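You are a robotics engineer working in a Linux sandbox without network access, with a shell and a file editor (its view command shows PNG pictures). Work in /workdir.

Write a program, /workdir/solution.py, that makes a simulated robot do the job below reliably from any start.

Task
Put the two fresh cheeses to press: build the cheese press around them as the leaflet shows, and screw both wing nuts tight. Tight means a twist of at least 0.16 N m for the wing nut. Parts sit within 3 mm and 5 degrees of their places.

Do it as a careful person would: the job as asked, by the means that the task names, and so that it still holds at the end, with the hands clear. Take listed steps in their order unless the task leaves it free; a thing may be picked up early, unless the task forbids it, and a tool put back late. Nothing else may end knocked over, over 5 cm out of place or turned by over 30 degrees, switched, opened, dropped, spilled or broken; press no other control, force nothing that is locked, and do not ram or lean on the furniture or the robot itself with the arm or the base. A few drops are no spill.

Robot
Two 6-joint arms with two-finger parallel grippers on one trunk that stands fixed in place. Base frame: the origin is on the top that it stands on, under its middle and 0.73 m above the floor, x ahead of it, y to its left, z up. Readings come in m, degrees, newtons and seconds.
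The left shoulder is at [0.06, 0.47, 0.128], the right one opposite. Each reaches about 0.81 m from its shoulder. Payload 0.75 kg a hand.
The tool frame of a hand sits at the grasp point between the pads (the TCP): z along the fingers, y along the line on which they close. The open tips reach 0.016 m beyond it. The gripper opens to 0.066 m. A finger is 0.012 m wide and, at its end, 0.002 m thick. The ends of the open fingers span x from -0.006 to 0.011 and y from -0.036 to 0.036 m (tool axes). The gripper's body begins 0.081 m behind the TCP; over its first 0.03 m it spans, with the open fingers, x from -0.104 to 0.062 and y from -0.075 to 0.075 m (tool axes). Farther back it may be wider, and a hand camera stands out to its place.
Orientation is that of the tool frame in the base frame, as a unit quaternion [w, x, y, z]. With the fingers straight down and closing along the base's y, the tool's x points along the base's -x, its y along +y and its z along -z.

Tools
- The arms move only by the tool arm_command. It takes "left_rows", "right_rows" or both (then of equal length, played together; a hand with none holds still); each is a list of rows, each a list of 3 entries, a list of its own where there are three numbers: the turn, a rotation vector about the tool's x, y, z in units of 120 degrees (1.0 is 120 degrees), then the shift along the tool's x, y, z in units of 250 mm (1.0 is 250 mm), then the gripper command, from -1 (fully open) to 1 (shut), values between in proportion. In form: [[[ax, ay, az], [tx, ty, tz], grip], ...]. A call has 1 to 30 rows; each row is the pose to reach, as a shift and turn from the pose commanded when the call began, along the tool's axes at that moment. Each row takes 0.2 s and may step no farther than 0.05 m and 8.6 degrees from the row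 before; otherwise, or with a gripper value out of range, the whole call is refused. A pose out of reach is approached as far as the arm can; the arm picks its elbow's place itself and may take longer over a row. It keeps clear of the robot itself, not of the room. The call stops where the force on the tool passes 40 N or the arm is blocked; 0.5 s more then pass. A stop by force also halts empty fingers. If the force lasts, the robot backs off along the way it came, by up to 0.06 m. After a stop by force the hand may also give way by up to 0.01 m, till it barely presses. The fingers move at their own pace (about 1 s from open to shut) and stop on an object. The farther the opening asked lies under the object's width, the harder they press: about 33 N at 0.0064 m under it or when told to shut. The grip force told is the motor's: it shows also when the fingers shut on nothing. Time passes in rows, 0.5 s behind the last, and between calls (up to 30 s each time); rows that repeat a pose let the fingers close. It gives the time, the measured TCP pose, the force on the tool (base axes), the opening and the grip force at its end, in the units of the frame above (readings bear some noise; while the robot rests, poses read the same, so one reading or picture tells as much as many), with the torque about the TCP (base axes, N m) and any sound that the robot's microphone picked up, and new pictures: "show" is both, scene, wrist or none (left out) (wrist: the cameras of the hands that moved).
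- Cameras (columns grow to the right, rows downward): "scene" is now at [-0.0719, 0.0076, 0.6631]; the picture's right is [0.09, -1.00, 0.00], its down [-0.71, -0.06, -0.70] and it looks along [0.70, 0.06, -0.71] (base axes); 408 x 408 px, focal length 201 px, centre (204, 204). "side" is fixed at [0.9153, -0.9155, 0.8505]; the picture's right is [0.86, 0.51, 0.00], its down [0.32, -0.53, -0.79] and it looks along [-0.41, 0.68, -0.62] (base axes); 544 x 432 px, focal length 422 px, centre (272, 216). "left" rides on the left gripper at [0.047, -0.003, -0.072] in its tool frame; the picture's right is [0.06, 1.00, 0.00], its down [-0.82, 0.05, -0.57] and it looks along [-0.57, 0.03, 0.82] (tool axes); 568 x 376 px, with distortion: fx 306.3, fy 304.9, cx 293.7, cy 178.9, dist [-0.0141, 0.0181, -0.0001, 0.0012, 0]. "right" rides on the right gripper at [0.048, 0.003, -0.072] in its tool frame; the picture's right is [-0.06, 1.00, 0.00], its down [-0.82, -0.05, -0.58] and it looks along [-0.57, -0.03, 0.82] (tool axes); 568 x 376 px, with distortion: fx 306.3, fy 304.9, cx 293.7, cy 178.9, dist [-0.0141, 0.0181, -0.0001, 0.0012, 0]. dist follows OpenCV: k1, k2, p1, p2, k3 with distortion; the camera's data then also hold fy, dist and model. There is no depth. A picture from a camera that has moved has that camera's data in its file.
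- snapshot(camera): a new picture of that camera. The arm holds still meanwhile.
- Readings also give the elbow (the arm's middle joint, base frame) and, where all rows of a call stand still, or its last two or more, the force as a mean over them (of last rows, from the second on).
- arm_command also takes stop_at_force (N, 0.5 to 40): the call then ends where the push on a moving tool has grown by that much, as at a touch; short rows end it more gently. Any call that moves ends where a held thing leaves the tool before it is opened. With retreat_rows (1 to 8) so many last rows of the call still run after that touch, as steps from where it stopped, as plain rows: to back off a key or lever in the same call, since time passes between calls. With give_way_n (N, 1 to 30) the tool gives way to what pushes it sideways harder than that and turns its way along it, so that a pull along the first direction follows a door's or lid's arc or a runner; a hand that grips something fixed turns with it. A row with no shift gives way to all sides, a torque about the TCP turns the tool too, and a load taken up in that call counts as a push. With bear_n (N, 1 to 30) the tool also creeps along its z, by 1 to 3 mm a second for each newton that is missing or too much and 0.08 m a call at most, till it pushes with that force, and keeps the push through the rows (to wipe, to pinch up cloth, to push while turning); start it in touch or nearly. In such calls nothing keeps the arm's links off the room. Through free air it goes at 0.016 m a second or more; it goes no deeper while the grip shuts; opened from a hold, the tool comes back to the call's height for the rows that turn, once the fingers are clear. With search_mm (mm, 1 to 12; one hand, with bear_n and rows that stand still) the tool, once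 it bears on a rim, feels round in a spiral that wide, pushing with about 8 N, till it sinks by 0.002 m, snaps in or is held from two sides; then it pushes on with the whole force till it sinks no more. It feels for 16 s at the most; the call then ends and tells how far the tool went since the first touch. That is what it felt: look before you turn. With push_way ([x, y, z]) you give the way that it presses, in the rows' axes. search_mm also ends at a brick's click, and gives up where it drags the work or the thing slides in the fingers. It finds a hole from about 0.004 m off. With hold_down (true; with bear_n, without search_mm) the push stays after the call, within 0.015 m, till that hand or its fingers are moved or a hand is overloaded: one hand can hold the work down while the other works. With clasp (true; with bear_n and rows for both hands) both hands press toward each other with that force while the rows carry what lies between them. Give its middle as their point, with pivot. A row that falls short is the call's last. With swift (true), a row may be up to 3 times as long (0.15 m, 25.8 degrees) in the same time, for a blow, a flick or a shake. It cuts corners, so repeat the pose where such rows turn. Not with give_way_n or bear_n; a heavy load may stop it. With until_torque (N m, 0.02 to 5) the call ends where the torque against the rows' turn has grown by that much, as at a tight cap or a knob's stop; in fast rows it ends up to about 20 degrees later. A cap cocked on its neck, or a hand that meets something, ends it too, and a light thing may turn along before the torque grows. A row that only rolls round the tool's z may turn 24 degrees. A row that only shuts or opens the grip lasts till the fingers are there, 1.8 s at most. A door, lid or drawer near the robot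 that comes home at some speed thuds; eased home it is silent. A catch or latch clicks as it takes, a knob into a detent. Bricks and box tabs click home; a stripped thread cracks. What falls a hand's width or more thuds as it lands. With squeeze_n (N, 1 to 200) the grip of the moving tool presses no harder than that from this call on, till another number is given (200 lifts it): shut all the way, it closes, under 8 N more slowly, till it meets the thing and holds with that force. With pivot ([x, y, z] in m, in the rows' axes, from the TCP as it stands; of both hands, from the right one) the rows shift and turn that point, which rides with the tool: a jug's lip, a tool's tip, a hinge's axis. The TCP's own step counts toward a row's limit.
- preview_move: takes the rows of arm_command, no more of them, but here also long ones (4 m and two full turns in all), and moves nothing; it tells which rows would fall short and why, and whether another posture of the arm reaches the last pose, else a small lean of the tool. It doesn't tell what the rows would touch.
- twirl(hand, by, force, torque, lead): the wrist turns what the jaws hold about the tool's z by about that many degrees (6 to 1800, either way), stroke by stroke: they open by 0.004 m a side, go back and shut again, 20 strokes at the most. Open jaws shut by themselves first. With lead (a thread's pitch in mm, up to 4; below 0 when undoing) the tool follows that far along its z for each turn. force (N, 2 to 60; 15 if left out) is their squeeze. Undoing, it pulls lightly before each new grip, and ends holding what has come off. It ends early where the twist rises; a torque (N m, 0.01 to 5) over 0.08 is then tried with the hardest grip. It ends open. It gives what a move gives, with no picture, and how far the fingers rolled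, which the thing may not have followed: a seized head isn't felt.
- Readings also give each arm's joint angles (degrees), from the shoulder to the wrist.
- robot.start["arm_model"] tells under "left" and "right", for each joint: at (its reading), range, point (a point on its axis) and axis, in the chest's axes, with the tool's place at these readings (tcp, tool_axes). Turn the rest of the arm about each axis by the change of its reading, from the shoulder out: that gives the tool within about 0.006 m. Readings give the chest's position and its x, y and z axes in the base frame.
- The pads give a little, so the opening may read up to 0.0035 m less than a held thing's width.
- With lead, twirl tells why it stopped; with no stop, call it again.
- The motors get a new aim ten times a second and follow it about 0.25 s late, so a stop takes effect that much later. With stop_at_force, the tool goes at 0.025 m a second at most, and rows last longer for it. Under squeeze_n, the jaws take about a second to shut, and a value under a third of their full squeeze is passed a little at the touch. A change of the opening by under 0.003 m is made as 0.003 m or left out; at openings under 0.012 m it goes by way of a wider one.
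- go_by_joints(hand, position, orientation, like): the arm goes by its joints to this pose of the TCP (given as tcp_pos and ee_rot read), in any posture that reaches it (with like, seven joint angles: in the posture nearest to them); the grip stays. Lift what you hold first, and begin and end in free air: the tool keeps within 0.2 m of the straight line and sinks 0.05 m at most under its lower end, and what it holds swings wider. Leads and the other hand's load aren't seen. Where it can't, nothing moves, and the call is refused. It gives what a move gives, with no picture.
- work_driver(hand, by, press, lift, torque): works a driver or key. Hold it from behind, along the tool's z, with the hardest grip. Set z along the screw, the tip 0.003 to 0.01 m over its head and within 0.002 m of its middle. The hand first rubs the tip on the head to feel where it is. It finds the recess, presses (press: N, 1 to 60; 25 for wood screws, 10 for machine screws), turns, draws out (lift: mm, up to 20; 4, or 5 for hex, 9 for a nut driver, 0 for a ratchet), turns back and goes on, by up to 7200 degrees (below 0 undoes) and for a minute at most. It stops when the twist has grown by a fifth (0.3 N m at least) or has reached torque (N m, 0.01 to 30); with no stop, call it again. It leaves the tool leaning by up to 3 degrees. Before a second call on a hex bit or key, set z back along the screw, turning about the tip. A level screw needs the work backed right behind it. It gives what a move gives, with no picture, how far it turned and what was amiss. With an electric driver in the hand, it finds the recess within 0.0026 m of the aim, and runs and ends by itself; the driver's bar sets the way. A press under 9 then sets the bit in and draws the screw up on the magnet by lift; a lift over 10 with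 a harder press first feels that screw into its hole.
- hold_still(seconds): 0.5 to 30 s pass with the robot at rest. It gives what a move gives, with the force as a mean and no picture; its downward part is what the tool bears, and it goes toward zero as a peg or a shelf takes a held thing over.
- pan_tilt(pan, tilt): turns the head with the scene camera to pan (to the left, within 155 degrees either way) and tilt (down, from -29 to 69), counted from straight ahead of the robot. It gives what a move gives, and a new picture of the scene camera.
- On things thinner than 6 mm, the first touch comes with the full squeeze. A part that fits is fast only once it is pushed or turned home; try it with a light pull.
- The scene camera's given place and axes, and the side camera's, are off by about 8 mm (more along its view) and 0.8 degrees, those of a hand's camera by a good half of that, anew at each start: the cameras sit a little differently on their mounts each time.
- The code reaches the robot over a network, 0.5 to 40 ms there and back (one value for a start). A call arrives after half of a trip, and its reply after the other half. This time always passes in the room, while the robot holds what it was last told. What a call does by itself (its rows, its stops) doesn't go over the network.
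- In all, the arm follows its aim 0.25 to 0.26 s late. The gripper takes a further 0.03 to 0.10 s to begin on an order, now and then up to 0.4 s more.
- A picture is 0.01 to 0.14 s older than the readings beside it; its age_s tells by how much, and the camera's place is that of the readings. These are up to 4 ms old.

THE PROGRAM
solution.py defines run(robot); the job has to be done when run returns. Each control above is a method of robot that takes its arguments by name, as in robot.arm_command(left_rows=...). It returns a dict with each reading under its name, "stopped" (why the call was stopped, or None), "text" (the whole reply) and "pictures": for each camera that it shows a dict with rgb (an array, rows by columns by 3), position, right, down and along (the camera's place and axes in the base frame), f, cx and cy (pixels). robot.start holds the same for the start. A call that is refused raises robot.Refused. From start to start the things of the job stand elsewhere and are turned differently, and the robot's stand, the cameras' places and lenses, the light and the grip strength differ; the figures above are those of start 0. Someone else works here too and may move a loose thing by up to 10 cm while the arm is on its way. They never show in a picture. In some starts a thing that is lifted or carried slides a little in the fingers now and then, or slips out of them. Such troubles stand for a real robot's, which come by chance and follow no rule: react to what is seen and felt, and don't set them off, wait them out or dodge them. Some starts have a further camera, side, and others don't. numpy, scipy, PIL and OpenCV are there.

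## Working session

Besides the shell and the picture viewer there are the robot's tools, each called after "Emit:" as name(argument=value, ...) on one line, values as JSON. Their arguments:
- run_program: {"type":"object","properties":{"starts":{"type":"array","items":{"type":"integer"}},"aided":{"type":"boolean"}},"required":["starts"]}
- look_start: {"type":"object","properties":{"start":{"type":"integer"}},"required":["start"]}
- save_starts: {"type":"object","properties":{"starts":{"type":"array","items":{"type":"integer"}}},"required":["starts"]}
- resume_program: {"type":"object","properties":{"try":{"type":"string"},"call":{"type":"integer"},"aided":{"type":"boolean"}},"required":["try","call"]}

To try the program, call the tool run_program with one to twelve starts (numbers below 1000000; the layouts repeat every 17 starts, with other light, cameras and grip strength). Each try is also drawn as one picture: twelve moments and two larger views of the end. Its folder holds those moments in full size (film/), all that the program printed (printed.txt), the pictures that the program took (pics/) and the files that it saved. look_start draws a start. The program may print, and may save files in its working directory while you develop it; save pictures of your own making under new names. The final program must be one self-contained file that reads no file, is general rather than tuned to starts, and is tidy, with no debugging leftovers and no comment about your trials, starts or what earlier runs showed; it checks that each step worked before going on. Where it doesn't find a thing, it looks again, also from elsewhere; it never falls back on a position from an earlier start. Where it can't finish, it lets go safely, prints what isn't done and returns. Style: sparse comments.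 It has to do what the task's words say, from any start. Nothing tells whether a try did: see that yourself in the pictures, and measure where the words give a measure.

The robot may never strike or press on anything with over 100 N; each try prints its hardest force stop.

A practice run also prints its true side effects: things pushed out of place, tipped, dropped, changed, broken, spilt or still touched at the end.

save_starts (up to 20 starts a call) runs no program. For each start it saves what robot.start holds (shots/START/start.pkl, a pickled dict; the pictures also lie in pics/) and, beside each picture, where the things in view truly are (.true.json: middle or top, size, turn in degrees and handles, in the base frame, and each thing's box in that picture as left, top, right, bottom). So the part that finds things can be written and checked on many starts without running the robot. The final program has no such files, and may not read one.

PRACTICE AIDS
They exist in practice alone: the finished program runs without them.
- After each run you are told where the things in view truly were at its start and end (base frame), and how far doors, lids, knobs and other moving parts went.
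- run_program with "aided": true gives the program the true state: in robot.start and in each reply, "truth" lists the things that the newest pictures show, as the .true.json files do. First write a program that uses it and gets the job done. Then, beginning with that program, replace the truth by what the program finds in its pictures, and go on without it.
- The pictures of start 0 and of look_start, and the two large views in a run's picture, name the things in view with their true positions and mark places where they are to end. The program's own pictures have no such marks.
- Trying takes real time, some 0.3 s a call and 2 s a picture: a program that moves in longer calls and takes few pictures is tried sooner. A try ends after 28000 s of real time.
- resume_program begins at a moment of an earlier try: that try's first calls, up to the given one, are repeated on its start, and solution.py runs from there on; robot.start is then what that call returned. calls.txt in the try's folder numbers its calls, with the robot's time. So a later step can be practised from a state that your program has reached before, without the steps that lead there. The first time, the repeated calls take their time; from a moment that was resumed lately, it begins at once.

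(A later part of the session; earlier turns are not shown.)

View /workdir/runs/002_start1/pics/000_side.png

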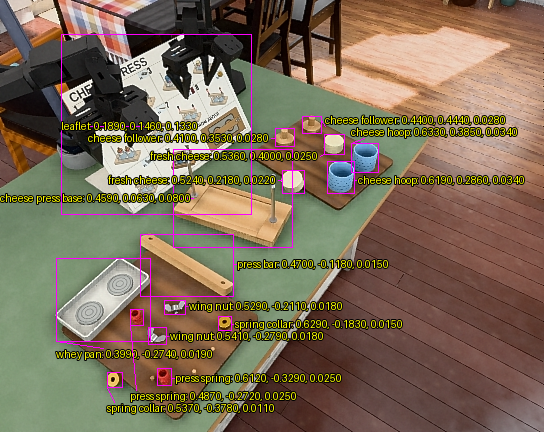

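```bash
cd /workdir; mkdir -p dev; cat > dev/tab.py <<'E'
import json,glob,pickle
for s in range(17):
    th={}
    for f in glob.glob(f'shots/{s}/pics/*.true.json'):
        for t in json.load(open(f))['things']:
            th[(t['name'],tuple(t['centre']))]=t
    st=pickle.load(open(f'shots/{s}/start.pkl','rb'))
    print('== start',s,list(st['pictures']),'L',st['left_tcp_pos'],'R',st['right_tcp_pos'],st['head pan, tilt'], st['chest position'])
    for k in sorted(th):
        t=th[k]; print('  ',t['name'],t['centre'],t['size'],'yaw',t['yaw'],'tilt',t['tilt'],t['foot_top_z'],{a:b for a,b in t.items() if a not in('name','centre','size','yaw','tilt','foot_top_z','box')} or '')
E
python3 dev/tab.py
```

```text
== start 0 ['scene', 'right', 'left', 'side'] L [0.3257, 0.1363, 0.2167] R [0.3409, -0.702, 0.2615] [5.0, 45.3] [0.0001, 0.0001, 0.1279]
   cheese follower [0.385, 0.393, 0.028] [0.052, 0.052, 0.036] yaw -63.0 tilt 0 [0.01, 0.046] 
   cheese follower [0.453, 0.292, 0.028] [0.052, 0.052, 0.036] yaw 30.0 tilt 0 [0.01, 0.046] 
   cheese hoop [0.674, 0.23, 0.03] [0.06, 0.06, 0.048] yaw 153.0 tilt 12 [0.0, 0.06] 
   cheese hoop [0.69, 0.403, 0.03] [0.06, 0.06, 0.048] yaw 1.0 tilt 12 [0.0, 0.06] 
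   cheese press base [0.473, 0.076, 0.08] [0.25, 0.12, 0.161] yaw 9.0 tilt 0 [0.0, 0.161] 
   fresh cheese [0.495, 0.443, 0.025] [0.051, 0.051, 0.03] yaw -135.0 tilt 0 [0.01, 0.04] 
   fresh cheese [0.555, 0.247, 0.025] [0.051, 0.051, 0.03] yaw -55.0 tilt 0 [0.01, 0.04] 
   leaflet [0.18, 0.088, 0.133] [0.42, 0.193, 0.265] yaw 91.0 tilt 0 [0.0, 0.265] 
   press bar [0.438, -0.101, 0.016] [0.24, 0.03, 0.018] yaw 163.0 tilt 9 [0.0, 0.032] 
   press spring [0.599, -0.348, 0.025] [0.02, 0.02, 0.03] yaw -118.0 tilt 0 [0.01, 0.04] 
   press spring [0.646, -0.379, 0.015] [0.02, 0.02, 0.03] yaw -113.0 tilt 0 [0.0, 0.03] 
   spring collar [0.506, -0.368, 0.012] [0.024, 0.024, 0.01] yaw 7.0 tilt 41 [-0.002, 0.025] 
   spring collar [0.588, -0.284, 0.015] [0.024, 0.024, 0.01] yaw 89.0 tilt 0 [0.01, 0.02] 
   whey pan [0.465, -0.286, 0.019] [0.17, 0.09, 0.018] yaw 179.0 tilt 0 [0.01, 0.028] 
   wing nut [0.506, -0.205, 0.018] [0.041, 0.016, 0.021] yaw -13.0 tilt 90 [0.01, 0.026] 
   wing nut [0.634, -0.264, 0.018] [0.041, 0.016, 0.021] yaw -90.0 tilt 90 [0.01, 0.026] 
== start 1 ['scene', 'right', 'left', 'side'] L [0.3247, 0.1392, 0.2566] R [0.3363, -0.1043, 0.2542] [4.0, 44.9] [-0.0001, 0.0001, 0.1279]
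   cheese follower [0.41, 0.353, 0.028] [0.052, 0.052, 0.036] yaw -148.0 tilt 0 [0.01, 0.046] 
   cheese follower [0.44, 0.444, 0.028] [0.052, 0.052, 0.036] yaw -56.0 tilt 0 [0.01, 0.046] 
   cheese hoop [0.619, 0.286, 0.034] [0.06, 0.06, 0.048] yaw 82.0 tilt 0 [0.01, 0.058] 
   cheese hoop [0.633, 0.385, 0.034] [0.06, 0.06, 0.048] yaw 82.0 tilt 0 [0.01, 0.058] 
   cheese press base [0.459, 0.063, 0.08] [0.25, 0.12, 0.161] yaw -169.0 tilt 0 [0.0, 0.161] 
   fresh cheese [0.524, 0.218, 0.022] [0.051, 0.051, 0.03] yaw -153.0 tilt 21 [-0.005, 0.048] 
   fresh cheese [0.536, 0.4, 0.025] [0.051, 0.051, 0.03] yaw 82.0 tilt 0 [0.01, 0.04] 
   leaflet [0.189, 0.146, 0.133] [0.42, 0.193, 0.265] yaw 85.0 tilt 0 [0.0, 0.265] 
   press bar [0.47, -0.118, 0.015] [0.24, 0.03, 0.018] yaw -1.0 tilt 24 [0.0, 0.03] 
   press spring [0.487, -0.272, 0.025] [0.02, 0.02, 0.03] yaw -177.0 tilt 0 [0.01, 0.04] 
   press spring [0.612, -0.329, 0.025] [0.02, 0.02, 0.03] yaw -91.0 tilt 0 [0.01, 0.04] 
   spring collar [0.537, -0.378, 0.011] [0.024, 0.024, 0.01] yaw 122.0 tilt 32 [-0.002, 0.023] 
   spring collar [0.629, -0.183, 0.015] [0.024, 0.024, 0.01] yaw -177.0 tilt 0 [0.01, 0.02] 
   whey pan [0.399, -0.274, 0.019] [0.17, 0.09, 0.018] yaw -89.0 tilt 0 [0.01, 0.028] 
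   wing nut [0.529, -0.211, 0.018] [0.041, 0.016, 0.021] yaw -128.0 tilt 90 [0.01, 0.026] 
   wing nut [0.541, -0.279, 0.018] [0.041, 0.016, 0.021] yaw -178.0 tilt 90 [0.01, 0.026] 
== start 2 ['scene', 'right', 'left', 'side'] L [0.3353, 0.1086, 0.2158] R [0.3364, -0.248, 0.2691] [-7.8, 44.2] [0.0001, 0.0, 0.128]
   cheese follower [0.404, 0.264, 0.028] [0.052, 0.052, 0.036] yaw 169.0 tilt 0 [0.01, 0.046] 
   cheese follower [0.426, 0.368, 0.028] [0.052, 0.052, 0.036] yaw 107.0 tilt 0 [0.01, 0.046] 
   cheese hoop [0.602, 0.257, 0.034] [0.06, 0.06, 0.048] yaw -129.0 tilt 0 [0.01, 0.058] 
   cheese hoop [0.636, 0.146, 0.03] [0.06, 0.06, 0.048] yaw -47.0 tilt 12 [0.0, 0.06] 
   cheese press base [0.438, -0.075, 0.08] [0.25, 0.12, 0.161] yaw 152.0 tilt 0 [0.0, 0.161] 
   fresh cheese [0.458, 0.164, 0.025] [0.051, 0.051, 0.03] yaw -54.0 tilt 0 [0.01, 0.04] 
   fresh cheese [0.483, 0.289, 0.025] [0.051, 0.051, 0.03] yaw 161.0 tilt 0 [0.01, 0.04] 
   leaflet [0.169, -0.1, 0.133] [0.42, 0.193, 0.265] yaw 92.0 tilt 0 [0.0, 0.265] 
   press bar [0.468, -0.271, 0.019] [0.24, 0.03, 0.018] yaw -173.0 tilt 0 [0.01, 0.028] 
   press spring [0.522, -0.431, 0.025] [0.02, 0.02, 0.03] yaw 95.0 tilt 0 [0.01, 0.04] 
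   press spring [0.591, -0.482, 0.01] [0.02, 0.02, 0.03] yaw -175.0 tilt 90 [-0.004, 0.023] 
   spring collar [0.517, -0.382, 0.015] [0.024, 0.024, 0.01] yaw 95.0 tilt 0 [0.01, 0.02] 
   spring collar [0.569, -0.377, 0.015] [0.024, 0.024, 0.01] yaw 95.0 tilt 0 [0.01, 0.02] 
   whey pan [0.381, -0.461, 0.019] [0.17, 0.09, 0.018] yaw 37.0 tilt 0 [0.01, 0.028] 
   wing nut [0.377, -0.333, 0.018] [0.041, 0.016, 0.021] yaw -47.0 tilt 90 [0.01, 0.026] 
   wing nut [0.565, -0.325, 0.021] [0.041, 0.016, 0.021] yaw 95.0 tilt 0 [0.01, 0.031] 
== start 3 ['scene', 'right', 'left', 'side'] L [0.3345, 0.1105, 0.2153] R [0.3243, -0.7188, 0.2055] [3.4, 55.5] [-0.0001, -0.0001, 0.1279]
   cheese follower [0.401, 0.368, 0.028] [0.052, 0.052, 0.036] yaw -175.0 tilt 0 [0.01, 0.046] 
   cheese follower [0.448, 0.249, 0.028] [0.052, 0.052, 0.036] yaw -34.0 tilt 0 [0.01, 0.046] 
   cheese hoop [0.359, 0.461, 0.029] [0.06, 0.06, 0.048] yaw -168.0 tilt 11 [-0.002, 0.061] 
   cheese hoop [0.623, 0.3, 0.034] [0.06, 0.06, 0.048] yaw 90.0 tilt 0 [0.01, 0.058] 
   cheese press base [0.469, 0.004, 0.08] [0.25, 0.12, 0.161] yaw 172.0 tilt 0 [0.0, 0.161] 
   fresh cheese [0.598, 0.177, 0.015] [0.051, 0.051, 0.03] yaw -7.0 tilt 0 [0.0, 0.03] 
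   fresh cheese [0.617, 0.411, 0.025] [0.051, 0.051, 0.03] yaw 16.0 tilt 0 [0.01, 0.04] 
   leaflet [0.201, 0.048, 0.133] [0.42, 0.193, 0.265] yaw 93.0 tilt 0 [0.0, 0.265] 
   press bar [0.562, -0.151, 0.019] [0.24, 0.03, 0.018] yaw -2.0 tilt 0 [0.01, 0.028] 
   press spring [0.518, -0.383, 0.015] [0.02, 0.02, 0.03] yaw 43.0 tilt 0 [0.0, 0.03] 
   press spring [0.567, -0.318, 0.025] [0.02, 0.02, 0.03] yaw -125.0 tilt 0 [0.01, 0.04] 
   spring collar [0.591, -0.361, 0.015] [0.024, 0.024, 0.01] yaw -179.0 tilt 0 [0.01, 0.02] 
   spring collar [0.634, -0.353, 0.015] [0.024, 0.024, 0.01] yaw 89.0 tilt 0 [0.01, 0.02] 
   whey pan [0.387, -0.334, 0.019] [0.17, 0.09, 0.018] yaw 144.0 tilt 0 [0.01, 0.028] 
   wing nut [0.516, -0.219, 0.018] [0.041, 0.016, 0.021] yaw 2.0 tilt 90 [0.01, 0.026] 
   wing nut [0.648, -0.237, 0.021] [0.041, 0.016, 0.021] yaw 91.0 tilt 0 [0.01, 0.031] 
== start 4 ['scene', 'right', 'left', 'side'] L [0.3331, 0.1172, 0.2162] R [0.29, -0.7506, 0.2075] [-5.2, 52.3] [-0.0001, -0.0, 0.1278]
   cheese follower [0.427, 0.2, 0.028] [0.052, 0.052, 0.036] yaw 90.0 tilt 0 [0.01, 0.046] 
   cheese follower [0.474, 0.276, 0.028] [0.052, 0.052, 0.036] yaw 154.0 tilt 0 [0.01, 0.046] 
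   cheese hoop [0.641, 0.12, 0.032] [0.06, 0.06, 0.048] yaw -159.0 tilt 18 [-0.003, 0.067] 
   cheese hoop [0.681, 0.357, 0.03] [0.06, 0.06, 0.048] yaw 114.0 tilt 13 [0.0, 0.061] 
   cheese press base [0.431, -0.056, 0.08] [0.25, 0.12, 0.161] yaw 114.0 tilt 0 [0.0, 0.161] 
   fresh cheese [0.533, 0.365, 0.025] [0.051, 0.051, 0.03] yaw -134.0 tilt 0 [0.01, 0.04] 
   fresh cheese [0.548, 0.187, 0.025] [0.051, 0.051, 0.03] yaw -144.0 tilt 0 [0.01, 0.04] 
   leaflet [0.183, 0.002, 0.133] [0.42, 0.193, 0.265] yaw 97.0 tilt 0 [0.0, 0.265] 
   press bar [0.49, -0.277, 0.019] [0.24, 0.03, 0.018] yaw -173.0 tilt 0 [0.01, 0.028] 
   press spring [0.53, -0.496, 0.009] [0.02, 0.02, 0.03] yaw 10.0 tilt 90 [-0.004, 0.023] 
   press spring [0.63, -0.431, 0.025] [0.02, 0.02, 0.03] yaw 97.0 tilt 0 [0.01, 0.04] 
   spring collar [0.572, -0.388, 0.015] [0.024, 0.024, 0.01] yaw 97.0 tilt 0 [0.01, 0.02] 
   spring collar [0.624, -0.381, 0.015] [0.024, 0.024, 0.01] yaw 97.0 tilt 0 [0.01, 0.02] 
   whey pan [0.451, -0.408, 0.019] [0.17, 0.09, 0.018] yaw -173.0 tilt 0 [0.01, 0.028] 
   wing nut [0.566, -0.336, 0.021] [0.041, 0.016, 0.021] yaw 97.0 tilt 0 [0.01, 0.031] 
   wing nut [0.592, -0.482, 0.008] [0.041, 0.016, 0.021] yaw 58.0 tilt 90 [-0.006, 0.021] 
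== start 5 ['scene', 'right', 'left', 'side'] L [0.3443, 0.0761, 0.2149] R [0.3789, -0.2388, 0.2168] [-2.1, 47.5] [-0.0002, 0.0003, 0.128]
   cheese follower [0.426, 0.193, 0.028] [0.052, 0.052, 0.036] yaw 86.0 tilt 0 [0.01, 0.046] 
   cheese follower [0.433, 0.293, 0.028] [0.052, 0.052, 0.036] yaw 86.0 tilt 0 [0.01, 0.046] 
   cheese hoop [0.386, 0.372, 0.03] [0.06, 0.06, 0.048] yaw 68.0 tilt 12 [-0.002, 0.062] 
   cheese hoop [0.654, 0.335, 0.034] [0.06, 0.06, 0.048] yaw 31.0 tilt 0 [0.01, 0.058] 
   cheese press base [0.476, -0.056, 0.08] [0.25, 0.12, 0.161] yaw -26.0 tilt 0 [0.0, 0.161] 
   fresh cheese [0.506, 0.292, 0.025] [0.051, 0.051, 0.03] yaw -173.0 tilt 0 [0.01, 0.04] 
   fresh cheese [0.588, 0.167, 0.025] [0.051, 0.051, 0.03] yaw -66.0 tilt 0 [0.01, 0.04] 
   leaflet [0.188, 0.027, 0.133] [0.42, 0.193, 0.265] yaw 82.0 tilt 0 [0.0, 0.265] 
   press bar [0.479, -0.261, 0.019] [0.24, 0.03, 0.018] yaw -180.0 tilt 0 [0.01, 0.028] 
   press spring [0.532, -0.463, 0.025] [0.02, 0.02, 0.03] yaw 102.0 tilt 0 [0.01, 0.04] 
   press spring [0.664, -0.438, 0.025] [0.02, 0.02, 0.03] yaw 99.0 tilt 0 [0.01, 0.04] 
   spring collar [0.51, -0.39, 0.015] [0.024, 0.024, 0.01] yaw 103.0 tilt 0 [0.01, 0.02] 
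   spring collar [0.554, -0.383, 0.015] [0.024, 0.024, 0.01] yaw 94.0 tilt 0 [0.01, 0.02] 
   whey pan [0.436, -0.448, 0.019] [0.17, 0.09, 0.018] yaw 91.0 tilt 0 [0.01, 0.028] 
   wing nut [0.495, -0.205, 0.008] [0.041, 0.016, 0.021] yaw -164.0 tilt 90 [0.0, 0.016] 
   wing nut [0.637, -0.369, 0.018] [0.041, 0.016, 0.021] yaw 120.0 tilt 90 [0.01, 0.026] 
== start 6 ['scene', 'right', 'left', 'side'] L [0.3584, 0.215, 0.2157] R [0.3357, -0.7082, 0.2625] [2.8, 51.7] [0.0001, 0.0, 0.1281]
   cheese follower [0.373, 0.407, 0.025] [0.052, 0.052, 0.036] yaw -104.0 tilt 18 [-0.002, 0.052] 
   cheese follower [0.419, 0.286, 0.028] [0.052, 0.052, 0.036] yaw -156.0 tilt 0 [0.01, 0.046] 
   cheese hoop [0.516, 0.468, 0.034] [0.06, 0.06, 0.048] yaw 132.0 tilt 0 [0.01, 0.058] 
   cheese hoop [0.681, 0.281, 0.034] [0.06, 0.06, 0.048] yaw -40.0 tilt 0 [0.01, 0.058] 
   cheese press base [0.451, 0.059, 0.08] [0.25, 0.12, 0.161] yaw 99.0 tilt 0 [0.0, 0.161] 
   fresh cheese [0.462, 0.382, 0.025] [0.051, 0.051, 0.03] yaw -86.0 tilt 0 [0.01, 0.04] 
   fresh cheese [0.517, 0.265, 0.025] [0.051, 0.051, 0.03] yaw -107.0 tilt 0 [0.01, 0.04] 
   leaflet [0.203, -0.022, 0.133] [0.42, 0.193, 0.265] yaw 91.0 tilt 0 [0.0, 0.265] 
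   press bar [0.525, -0.17, 0.019] [0.24, 0.03, 0.018] yaw -180.0 tilt 0 [0.01, 0.028] 
   press spring [0.584, -0.383, 0.015] [0.02, 0.02, 0.03] yaw -51.0 tilt 0 [0.0, 0.03] 
   press spring [0.657, -0.348, 0.025] [0.02, 0.02, 0.03] yaw -36.0 tilt 0 [0.01, 0.04] 
   spring collar [0.569, -0.279, 0.015] [0.024, 0.024, 0.01] yaw -21.0 tilt 0 [0.01, 0.02] 
   spring collar [0.667, -0.305, 0.015] [0.024, 0.024, 0.01] yaw 170.0 tilt 0 [0.01, 0.02] 
   whey pan [0.45, -0.35, 0.019] [0.17, 0.09, 0.018] yaw 53.0 tilt 0 [0.01, 0.028] 
   wing nut [0.473, -0.112, 0.008] [0.041, 0.016, 0.021] yaw -145.0 tilt 90 [0.0, 0.016] 
   wing nut [0.645, -0.238, 0.021] [0.041, 0.016, 0.021] yaw 90.0 tilt 0 [0.01, 0.031] 
== start 7 ['scene', 'right', 'left', 'side'] L [0.3266, 0.1329, 0.2158] R [0.3184, -0.1511, 0.2577] [5.4, 53.0] [0.0001, -0.0001, 0.1281]
   cheese follower [0.369, 0.406, 0.028] [0.052, 0.052, 0.036] yaw -17.0 tilt 0 [0.01, 0.046] 
   cheese follower [0.42, 0.264, 0.028] [0.052, 0.052, 0.036] yaw 94.0 tilt 0 [0.01, 0.046] 
   cheese hoop [0.606, 0.275, 0.034] [0.06, 0.06, 0.048] yaw -162.0 tilt 0 [0.01, 0.058] 
   cheese hoop [0.664, 0.468, 0.03] [0.06, 0.06, 0.048] yaw -175.0 tilt 13 [-0.002, 0.062] 
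   cheese press base [0.429, 0.048, 0.08] [0.25, 0.12, 0.161] yaw 91.0 tilt 0 [0.0, 0.161] 
   fresh cheese [0.496, 0.247, 0.025] [0.051, 0.051, 0.03] yaw 63.0 tilt 0 [0.01, 0.04] 
   fresh cheese [0.504, 0.424, 0.025] [0.051, 0.051, 0.03] yaw -20.0 tilt 0 [0.01, 0.04] 
   leaflet [0.208, 0.105, 0.133] [0.42, 0.193, 0.265] yaw 81.0 tilt 0 [0.0, 0.265] 
   press bar [0.525, -0.17, 0.019] [0.24, 0.03, 0.018] yaw -180.0 tilt 0 [0.01, 0.028] 
   press spring [0.542, -0.4, 0.009] [0.02, 0.02, 0.03] yaw 178.0 tilt 90 [-0.003, 0.021] 
   press spring [0.665, -0.367, 0.025] [0.02, 0.02, 0.03] yaw -144.0 tilt 0 [0.01, 0.04] 
   spring collar [0.593, -0.29, 0.015] [0.024, 0.024, 0.01] yaw 90.0 tilt 0 [0.01, 0.02] 
   spring collar [0.645, -0.29, 0.015] [0.024, 0.024, 0.01] yaw 90.0 tilt 0 [0.01, 0.02] 
   whey pan [0.47, -0.295, 0.019] [0.17, 0.09, 0.018] yaw -180.0 tilt 0 [0.01, 0.028] 
   wing nut [0.472, -0.375, 0.009] [0.041, 0.016, 0.021] yaw -156.0 tilt 82 [-0.007, 0.025] 
   wing nut [0.593, -0.238, 0.021] [0.041, 0.016, 0.021] yaw 90.0 tilt 0 [0.01, 0.031] 
== start 8 ['scene', 'right', 'left', 'side'] L [0.3304, 0.1225, 0.2156] R [0.317, -0.1552, 0.2507] [4.8, 53.4] [-0.0001, 0.0, 0.128]
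   cheese follower [0.423, 0.467, 0.028] [0.052, 0.052, 0.036] yaw -72.0 tilt 0 [0.01, 0.046] 
   cheese follower [0.483, 0.253, 0.028] [0.052, 0.052, 0.036] yaw 88.0 tilt 0 [0.01, 0.046] 
   cheese hoop [0.619, 0.276, 0.034] [0.06, 0.06, 0.048] yaw 125.0 tilt 0 [0.01, 0.058] 
   cheese hoop [0.67, 0.41, 0.031] [0.06, 0.06, 0.048] yaw -91.0 tilt 15 [0.0, 0.062] 
   cheese press base [0.453, 0.059, 0.08] [0.25, 0.12, 0.161] yaw 118.0 tilt 0 [0.0, 0.161] 
   fresh cheese [0.478, 0.331, 0.025] [0.051, 0.051, 0.03] yaw 74.0 tilt 0 [0.01, 0.04] 
   fresh cheese [0.525, 0.42, 0.025] [0.051, 0.051, 0.03] yaw -172.0 tilt 0 [0.01, 0.04] 
   leaflet [0.207, -0.081, 0.133] [0.42, 0.193, 0.265] yaw 87.0 tilt 0 [0.0, 0.265] 
   press bar [0.48, -0.158, 0.019] [0.24, 0.03, 0.018] yaw -4.0 tilt 0 [0.01, 0.028] 
   press spring [0.631, -0.384, 0.015] [0.02, 0.02, 0.03] yaw -94.0 tilt 0 [0.0, 0.03] 
   press spring [0.637, -0.205, 0.025] [0.02, 0.02, 0.03] yaw 166.0 tilt 0 [0.01, 0.04] 
   spring collar [0.468, -0.369, 0.015] [0.024, 0.024, 0.01] yaw 55.0 tilt 0 [0.01, 0.02] 
   spring collar [0.623, -0.289, 0.015] [0.024, 0.024, 0.01] yaw -171.0 tilt 0 [0.01, 0.02] 
   whey pan [0.47, -0.295, 0.019] [0.17, 0.09, 0.018] yaw -180.0 tilt 0 [0.01, 0.028] 
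   wing nut [0.488, -0.214, 0.018] [0.041, 0.016, 0.021] yaw 16.0 tilt 90 [0.01, 0.026] 
   wing nut [0.536, -0.384, 0.008] [0.041, 0.016, 0.021] yaw -71.0 tilt 95 [-0.006, 0.022] 
== start 9 ['scene', 'right', 'left', 'side'] L [0.3683, 0.1956, 0.2153] R [0.3408, -0.6997, 0.2034] [3.3, 53.0] [-0.0001, 0.0001, 0.128]
   cheese follower [0.418, 0.346, 0.028] [0.052, 0.052, 0.036] yaw 31.0 tilt 0 [0.01, 0.046] 
   cheese follower [0.423, 0.453, 0.028] [0.052, 0.052, 0.036] yaw 136.0 tilt 0 [0.01, 0.046] 
   cheese hoop [0.54, 0.493, 0.03] [0.06, 0.06, 0.048] yaw -67.0 tilt 13 [-0.002, 0.062] 
   cheese hoop [0.654, 0.431, 0.034] [0.06, 0.06, 0.048] yaw 52.0 tilt 0 [0.01, 0.058] 
   cheese hoop board [0.524, 0.354, 0.005] [0.24, 0.3, 0.01] yaw 90.0 tilt 0 [0.0, 0.01] 
   cheese press base [0.467, 0.076, 0.08] [0.25, 0.12, 0.161] yaw 79.0 tilt 0 [0.0, 0.161] 
   fresh cheese [0.499, 0.276, 0.025] [0.051, 0.051, 0.03] yaw -114.0 tilt 0 [0.01, 0.04] 
   fresh cheese [0.669, 0.328, 0.025] [0.051, 0.051, 0.03] yaw 79.0 tilt 0 [0.01, 0.04] 
   press bar [0.53, -0.174, 0.019] [0.24, 0.03, 0.018] yaw -177.0 tilt 0 [0.01, 0.028] 
   press spring [0.596, -0.306, 0.025] [0.02, 0.02, 0.03] yaw -166.0 tilt 0 [0.01, 0.04] 
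   press spring [0.64, -0.38, 0.015] [0.02, 0.02, 0.03] yaw -15.0 tilt 0 [0.0, 0.03] 
   spring collar [0.517, -0.371, 0.015] [0.024, 0.024, 0.01] yaw -91.0 tilt 0 [0.01, 0.02] 
   spring collar [0.655, -0.289, 0.015] [0.024, 0.024, 0.01] yaw 93.0 tilt 0 [0.01, 0.02] 
   whey pan [0.434, -0.349, 0.019] [0.17, 0.09, 0.018] yaw -90.0 tilt 0 [0.01, 0.028] 
   wing nut [0.459, -0.123, 0.008] [0.041, 0.016, 0.021] yaw -120.0 tilt 90 [-0.006, 0.021] 
   wing nut [0.613, -0.221, 0.018] [0.041, 0.016, 0.021] yaw 8.0 tilt 90 [0.01, 0.026] 
== start 10 ['scene', 'right', 'left', 'side'] L [0.3422, 0.0839, 0.2148] R [0.3594, -0.2119, 0.2169] [-5.3, 48.6] [-0.0002, 0.0002, 0.1277]
   cheese follower [0.483, 0.364, 0.028] [0.052, 0.052, 0.036] yaw 19.0 tilt 0 [0.01, 0.046] 
   cheese follower [0.51, 0.23, 0.028] [0.052, 0.052, 0.036] yaw 150.0 tilt 0 [0.01, 0.046] 
   cheese hoop [0.616, 0.388, 0.03] [0.06, 0.06, 0.048] yaw -2.0 tilt 13 [0.0, 0.06] 
   cheese hoop [0.663, 0.21, 0.034] [0.06, 0.06, 0.048] yaw -55.0 tilt 0 [0.01, 0.058] 
   cheese press base [0.49, -0.049, 0.08] [0.25, 0.12, 0.161] yaw -24.0 tilt 0 [0.0, 0.161] 
   fresh cheese [0.357, 0.329, 0.02] [0.051, 0.051, 0.03] yaw -99.0 tilt 14 [-0.002, 0.042] 
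   fresh cheese [0.428, 0.114, 0.021] [0.051, 0.051, 0.03] yaw -122.0 tilt 16 [-0.003, 0.045] 
   leaflet [0.193, -0.141, 0.133] [0.42, 0.193, 0.265] yaw 94.0 tilt 0 [0.0, 0.265] 
   press bar [0.509, -0.275, 0.019] [0.24, 0.03, 0.018] yaw -177.0 tilt 0 [0.01, 0.028] 
   press spring [0.548, -0.47, 0.025] [0.02, 0.02, 0.03] yaw 86.0 tilt 0 [0.01, 0.04] 
   press spring [0.657, -0.459, 0.025] [0.02, 0.02, 0.03] yaw 91.0 tilt 0 [0.01, 0.04] 
   spring collar [0.583, -0.417, 0.015] [0.024, 0.024, 0.01] yaw -67.0 tilt 0 [0.01, 0.02] 
   spring collar [0.614, -0.477, 0.011] [0.024, 0.024, 0.01] yaw -126.0 tilt 34 [-0.003, 0.024] 
   whey pan [0.381, -0.398, 0.019] [0.17, 0.09, 0.018] yaw 95.0 tilt 0 [0.01, 0.028] 
   wing nut [0.58, -0.339, 0.021] [0.041, 0.016, 0.021] yaw 93.0 tilt 0 [0.01, 0.031] 
   wing nut [0.632, -0.337, 0.021] [0.041, 0.016, 0.021] yaw 93.0 tilt 0 [0.01, 0.031] 
== start 11 ['scene', 'right', 'left', 'side'] L [0.3181, 0.1538, 0.2168] R [0.3142, -0.7307, 0.2685] [-1.1, 45.1] [-0.0, -0.0001, 0.1279]
   cheese follower [0.355, 0.273, 0.024] [0.052, 0.052, 0.036] yaw -1.0 tilt 17 [-0.001, 0.05] 
   cheese follower [0.44, 0.153, 0.028] [0.052, 0.052, 0.036] yaw 167.0 tilt 0 [0.01, 0.046] 
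   cheese hoop [0.626, 0.35, 0.034] [0.06, 0.06, 0.048] yaw -5.0 tilt 0 [0.01, 0.058] 
   cheese hoop [0.646, 0.196, 0.034] [0.06, 0.06, 0.048] yaw 128.0 tilt 0 [0.01, 0.058] 
   cheese press base [0.494, -0.031, 0.08] [0.25, 0.12, 0.161] yaw 174.0 tilt 0 [0.0, 0.161] 
   fresh cheese [0.399, 0.35, 0.025] [0.051, 0.051, 0.03] yaw -180.0 tilt 0 [0.01, 0.04] 
   fresh cheese [0.516, 0.207, 0.025] [0.051, 0.051, 0.03] yaw 137.0 tilt 0 [0.01, 0.04] 
   leaflet [0.179, -0.071, 0.133] [0.42, 0.193, 0.265] yaw 90.0 tilt 0 [0.0, 0.265] 
   press bar [0.521, -0.238, 0.019] [0.24, 0.03, 0.018] yaw -17.0 tilt 0 [0.01, 0.028] 
   press spring [0.465, -0.495, 0.009] [0.02, 0.02, 0.03] yaw 0.0 tilt 90 [-0.003, 0.021] 
   press spring [0.639, -0.314, 0.025] [0.02, 0.02, 0.03] yaw -145.0 tilt 0 [0.01, 0.04] 
   spring collar [0.39, -0.316, 0.015] [0.024, 0.024, 0.01] yaw 119.0 tilt 0 [0.01, 0.02] 
   spring collar [0.616, -0.484, 0.005] [0.024, 0.024, 0.01] yaw -43.0 tilt 0 [0.0, 0.01] 
   whey pan [0.47, -0.395, 0.019] [0.17, 0.09, 0.018] yaw -180.0 tilt 0 [0.01, 0.028] 
   wing nut [0.593, -0.338, 0.021] [0.041, 0.016, 0.021] yaw 90.0 tilt 0 [0.01, 0.031] 
   wing nut [0.626, -0.397, 0.018] [0.041, 0.016, 0.021] yaw 135.0 tilt 90 [0.01, 0.026] 
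== start 12 ['scene', 'right', 'left', 'side'] L [0.3745, 0.1839, 0.2162] R [0.3133, -0.1633, 0.2873] [-1.1, 47.5] [0.0, -0.0, 0.1281]
   cheese follower [0.371, 0.22, 0.028] [0.052, 0.052, 0.036] yaw -13.0 tilt 0 [0.01, 0.046] 
   cheese follower [0.411, 0.379, 0.028] [0.052, 0.052, 0.036] yaw 175.0 tilt 0 [0.01, 0.046] 
   cheese hoop [0.573, 0.25, 0.034] [0.06, 0.06, 0.048] yaw 90.0 tilt 0 [0.01, 0.058] 
   cheese hoop [0.609, 0.346, 0.034] [0.06, 0.06, 0.048] yaw -136.0 tilt 0 [0.01, 0.058] 
   cheese hoop board [0.475, 0.3, 0.005] [0.24, 0.3, 0.01] yaw 90.0 tilt 0 [0.0, 0.01] 
   cheese press base [0.434, 0.032, 0.08] [0.25, 0.12, 0.161] yaw -149.0 tilt 0 [0.0, 0.161] 
   fresh cheese [0.304, 0.381, 0.02] [0.051, 0.051, 0.03] yaw -8.0 tilt 14 [-0.002, 0.042] 
   fresh cheese [0.468, 0.212, 0.025] [0.051, 0.051, 0.03] yaw -51.0 tilt 0 [0.01, 0.04] 
   press bar [0.444, -0.233, 0.019] [0.24, 0.03, 0.018] yaw 1.0 tilt 0 [0.01, 0.028] 
   press spring [0.473, -0.428, 0.025] [0.02, 0.02, 0.03] yaw 99.0 tilt 0 [0.01, 0.04] 
   press spring [0.537, -0.41, 0.025] [0.02, 0.02, 0.03] yaw -94.0 tilt 0 [0.01, 0.04] 
   spring collar [0.589, -0.404, 0.015] [0.024, 0.024, 0.01] yaw -175.0 tilt 0 [0.01, 0.02] 
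   spring collar [0.595, -0.339, 0.015] [0.024, 0.024, 0.01] yaw 96.0 tilt 0 [0.01, 0.02] 
   whey pan [0.352, -0.407, 0.019] [0.17, 0.09, 0.018] yaw -91.0 tilt 0 [0.01, 0.028] 
   wing nut [0.434, -0.131, 0.008] [0.041, 0.016, 0.021] yaw -123.0 tilt 90 [0.0, 0.016] 
   wing nut [0.604, -0.24, 0.018] [0.041, 0.016, 0.021] yaw 15.0 tilt 90 [0.01, 0.026] 
== start 13 ['scene', 'right', 'left', 'side'] L [0.3382, 0.0984, 0.2145] R [0.3638, -0.2042, 0.2157] [-5.6, 48.9] [0.0001, -0.0002, 0.128]
   cheese follower [0.378, 0.284, 0.024] [0.052, 0.052, 0.036] yaw -57.0 tilt 16 [-0.003, 0.051] 
   cheese follower [0.565, 0.224, 0.028] [0.052, 0.052, 0.036] yaw -175.0 tilt 0 [0.01, 0.046] 
   cheese hoop [0.4, 0.184, 0.034] [0.06, 0.06, 0.048] yaw 42.0 tilt 0 [0.01, 0.058] 
   cheese hoop [0.633, 0.315, 0.034] [0.06, 0.06, 0.048] yaw 166.0 tilt 0 [0.01, 0.058] 
   cheese press base [0.459, -0.055, 0.08] [0.25, 0.12, 0.161] yaw 92.0 tilt 0 [0.0, 0.161] 
   fresh cheese [0.498, 0.116, 0.022] [0.051, 0.051, 0.03] yaw -167.0 tilt 21 [-0.003, 0.047] 
   fresh cheese [0.532, 0.354, 0.025] [0.051, 0.051, 0.03] yaw 22.0 tilt 0 [0.01, 0.04] 
   leaflet [0.212, 0.044, 0.133] [0.42, 0.193, 0.265] yaw 93.0 tilt 0 [0.0, 0.265] 
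   press bar [0.441, -0.31, 0.019] [0.24, 0.03, 0.018] yaw 10.0 tilt 0 [0.01, 0.028] 
   press spring [0.419, -0.475, 0.025] [0.02, 0.02, 0.03] yaw 10.0 tilt 0 [0.01, 0.04] 
   press spring [0.623, -0.325, 0.025] [0.02, 0.02, 0.03] yaw -105.0 tilt 0 [0.01, 0.04] 
   spring collar [0.602, -0.485, 0.012] [0.024, 0.024, 0.01] yaw -132.0 tilt 42 [-0.003, 0.027] 
   spring collar [0.615, -0.394, 0.015] [0.024, 0.024, 0.01] yaw 3.0 tilt 0 [0.01, 0.02] 
   whey pan [0.466, -0.405, 0.019] [0.17, 0.09, 0.018] yaw -180.0 tilt 0 [0.01, 0.028] 
   wing nut [0.42, -0.227, 0.008] [0.041, 0.016, 0.021] yaw 136.0 tilt 97 [-0.006, 0.022] 
   wing nut [0.659, -0.402, 0.018] [0.041, 0.016, 0.021] yaw -64.0 tilt 90 [0.01, 0.026] 
== start 14 ['scene', 'right', 'left', 'side'] L [0.3022, 0.1839, 0.2688] R [0.3258, -0.1354, 0.2568] [5.8, 46.2] [-0.0, 0.0001, 0.128]
   cheese follower [0.374, 0.425, 0.026] [0.052, 0.052, 0.036] yaw 116.0 tilt 24 [-0.005, 0.058] 
   cheese follower [0.413, 0.332, 0.028] [0.052, 0.052, 0.036] yaw -108.0 tilt 0 [0.01, 0.046] 
   cheese hoop [0.62, 0.287, 0.034] [0.06, 0.06, 0.048] yaw 86.0 tilt 0 [0.01, 0.058] 
   cheese hoop [0.679, 0.399, 0.034] [0.06, 0.06, 0.048] yaw -24.0 tilt 0 [0.01, 0.058] 
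   cheese press base [0.492, 0.06, 0.08] [0.25, 0.12, 0.161] yaw 27.0 tilt 0 [0.0, 0.161] 
   fresh cheese [0.508, 0.46, 0.025] [0.051, 0.051, 0.03] yaw -73.0 tilt 0 [0.01, 0.04] 
   fresh cheese [0.517, 0.314, 0.025] [0.051, 0.051, 0.03] yaw -71.0 tilt 0 [0.01, 0.04] 
   leaflet [0.192, 0.106, 0.133] [0.42, 0.193, 0.265] yaw 87.0 tilt 0 [0.0, 0.265] 
   press bar [0.445, -0.137, 0.019] [0.24, 0.03, 0.018] yaw 161.0 tilt 0 [0.01, 0.028] 
   press spring [0.603, -0.315, 0.025] [0.02, 0.02, 0.03] yaw -125.0 tilt 0 [0.01, 0.04] 
   press spring [0.645, -0.34, 0.025] [0.02, 0.02, 0.03] yaw 90.0 tilt 0 [0.01, 0.04] 
   spring collar [0.416, -0.377, 0.011] [0.024, 0.024, 0.01] yaw 167.0 tilt 38 [-0.002, 0.024] 
   spring collar [0.528, -0.378, 0.011] [0.024, 0.024, 0.01] yaw -134.0 tilt 33 [-0.003, 0.024] 
   whey pan [0.47, -0.295, 0.019] [0.17, 0.09, 0.018] yaw 180.0 tilt 0 [0.01, 0.028] 
   wing nut [0.593, -0.378, 0.009] [0.041, 0.016, 0.021] yaw -111.0 tilt 82 [-0.007, 0.025] 
   wing nut [0.597, -0.218, 0.018] [0.041, 0.016, 0.021] yaw -4.0 tilt 90 [0.004, 0.031] 
== start 15 ['scene', 'right', 'left', 'side'] L [0.342, 0.0864, 0.2155] R [0.2892, -0.7528, 0.2531] [-5.1, 55.9] [-0.0001, -0.0, 0.1281]
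   cheese follower [0.415, 0.134, 0.028] [0.052, 0.052, 0.036] yaw -27.0 tilt 0 [0.01, 0.046] 
   cheese follower [0.432, 0.331, 0.028] [0.052, 0.052, 0.036] yaw -154.0 tilt 0 [0.01, 0.046] 
   cheese hoop [0.696, 0.148, 0.03] [0.06, 0.06, 0.048] yaw 73.0 tilt 12 [0.0, 0.06] 
   cheese hoop [0.699, 0.348, 0.03] [0.06, 0.06, 0.048] yaw -56.0 tilt 12 [-0.002, 0.061] 
   cheese press base [0.459, -0.056, 0.08] [0.25, 0.12, 0.161] yaw 111.0 tilt 0 [0.0, 0.161] 
   fresh cheese [0.504, 0.182, 0.025] [0.051, 0.051, 0.03] yaw 84.0 tilt 0 [0.01, 0.04] 
   fresh cheese [0.514, 0.36, 0.025] [0.051, 0.051, 0.03] yaw -137.0 tilt 0 [0.01, 0.04] 
   leaflet [0.199, -0.052, 0.133] [0.42, 0.193, 0.265] yaw 89.0 tilt 0 [0.0, 0.265] 
   press bar [0.511, -0.286, 0.019] [0.24, 0.03, 0.018] yaw -175.0 tilt 0 [0.01, 0.028] 
   press spring [0.516, -0.478, 0.025] [0.02, 0.02, 0.03] yaw 84.0 tilt 0 [0.01, 0.04] 
   press spring [0.645, -0.445, 0.025] [0.02, 0.02, 0.03] yaw 95.0 tilt 0 [0.01, 0.04] 
   spring collar [0.556, -0.424, 0.015] [0.024, 0.024, 0.01] yaw 159.0 tilt 0 [0.01, 0.02] 
   spring collar [0.641, -0.395, 0.015] [0.024, 0.024, 0.01] yaw 95.0 tilt 0 [0.01, 0.02] 
   whey pan [0.43, -0.395, 0.019] [0.17, 0.09, 0.018] yaw -163.0 tilt 0 [0.01, 0.028] 
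   wing nut [0.562, -0.482, 0.018] [0.041, 0.016, 0.021] yaw 38.0 tilt 90 [0.01, 0.026] 
   wing nut [0.585, -0.348, 0.021] [0.041, 0.016, 0.021] yaw 95.0 tilt 0 [0.01, 0.031] 
== start 16 ['scene', 'right', 'left', 'side'] L [0.3224, 0.1452, 0.2164] R [0.3496, -0.6891, 0.2065] [-0.1, 50.8] [0.0, 0.0, 0.1281]
   cheese follower [0.4, 0.455, 0.028] [0.052, 0.052, 0.036] yaw 98.0 tilt 0 [0.01, 0.046] 
   cheese follower [0.419, 0.329, 0.028] [0.052, 0.052, 0.036] yaw -154.0 tilt 0 [0.01, 0.046] 
   cheese hoop [0.59, 0.389, 0.034] [0.06, 0.06, 0.048] yaw -178.0 tilt 0 [0.01, 0.058] 
   cheese hoop [0.62, 0.487, 0.03] [0.06, 0.06, 0.048] yaw -73.0 tilt 12 [-0.002, 0.061] 
   cheese press base [0.484, 0.079, 0.08] [0.25, 0.12, 0.161] yaw 5.0 tilt 0 [0.0, 0.161] 
   fresh cheese [0.501, 0.253, 0.025] [0.051, 0.051, 0.03] yaw -131.0 tilt 0 [0.01, 0.04] 
   fresh cheese [0.502, 0.444, 0.025] [0.051, 0.051, 0.03] yaw 86.0 tilt 0 [0.01, 0.04] 
   leaflet [0.198, -0.06, 0.133] [0.42, 0.193, 0.265] yaw 79.0 tilt 0 [0.0, 0.265] 
   press bar [0.525, -0.17, 0.019] [0.24, 0.03, 0.018] yaw -180.0 tilt 0 [0.01, 0.028] 
   press spring [0.582, -0.298, 0.025] [0.02, 0.02, 0.03] yaw -113.0 tilt 0 [0.01, 0.04] 
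   press spring [0.599, -0.401, 0.01] [0.02, 0.02, 0.03] yaw -2.0 tilt 90 [-0.004, 0.023] 
   spring collar [0.645, -0.29, 0.015] [0.024, 0.024, 0.01] yaw 90.0 tilt 0 [0.01, 0.02] 
   spring collar [0.655, -0.357, 0.015] [0.024, 0.024, 0.01] yaw -124.0 tilt 0 [0.01, 0.02] 
   whey pan [0.462, -0.39, 0.017] [0.17, 0.09, 0.018] yaw 108.0 tilt 5 [0.0, 0.035] 
   wing nut [0.533, -0.216, 0.018] [0.041, 0.016, 0.021] yaw 173.0 tilt 90 [0.004, 0.031] 
   wing nut [0.667, -0.249, 0.017] [0.041, 0.016, 0.021] yaw 171.0 tilt 90 [0.002, 0.033] 
```

```bash
cd /workdir; python3 -c "
import cv2,numpy as np,os
ims=[]
for s in range(17):
    f=f'shots/{s}/pics/000_side.png'
    if os.path.exists(f):
        im=cv2.imread(f); print(s,im.shape); im=cv2.resize(im,(544,432)); cv2.putText(im,str(s),(5,25),0,1,(0,255,255),2); ims.append(im)
while len(ims)%3: ims.append(np.zeros_like(ims[0]))
rows=[np.hstack(ims[i:i+3]) for i in range(0,len(ims),3)]
cv2.imwrite('dev/sides_a.png',np.vstack(rows[:3]))
cv2.imwrite('dev/sides_b.png',np.vstack(rows[3:]))
"
```

```text
0 (432, 544, 3)
1 (432, 544, 3)
2 (432, 544, 3)
3 (432, 544, 3)
4 (432, 544, 3)
5 (432, 544, 3)
6 (432, 544, 3)
7 (432, 544, 3)
8 (432, 544, 3)
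9 (432, 544, 3)
10 (432, 544, 3)
11 (432, 544, 3)
12 (432, 544, 3)
13 (432, 544, 3)
14 (432, 544, 3)
15 (432, 544, 3)
16 (432, 544, 3)
```

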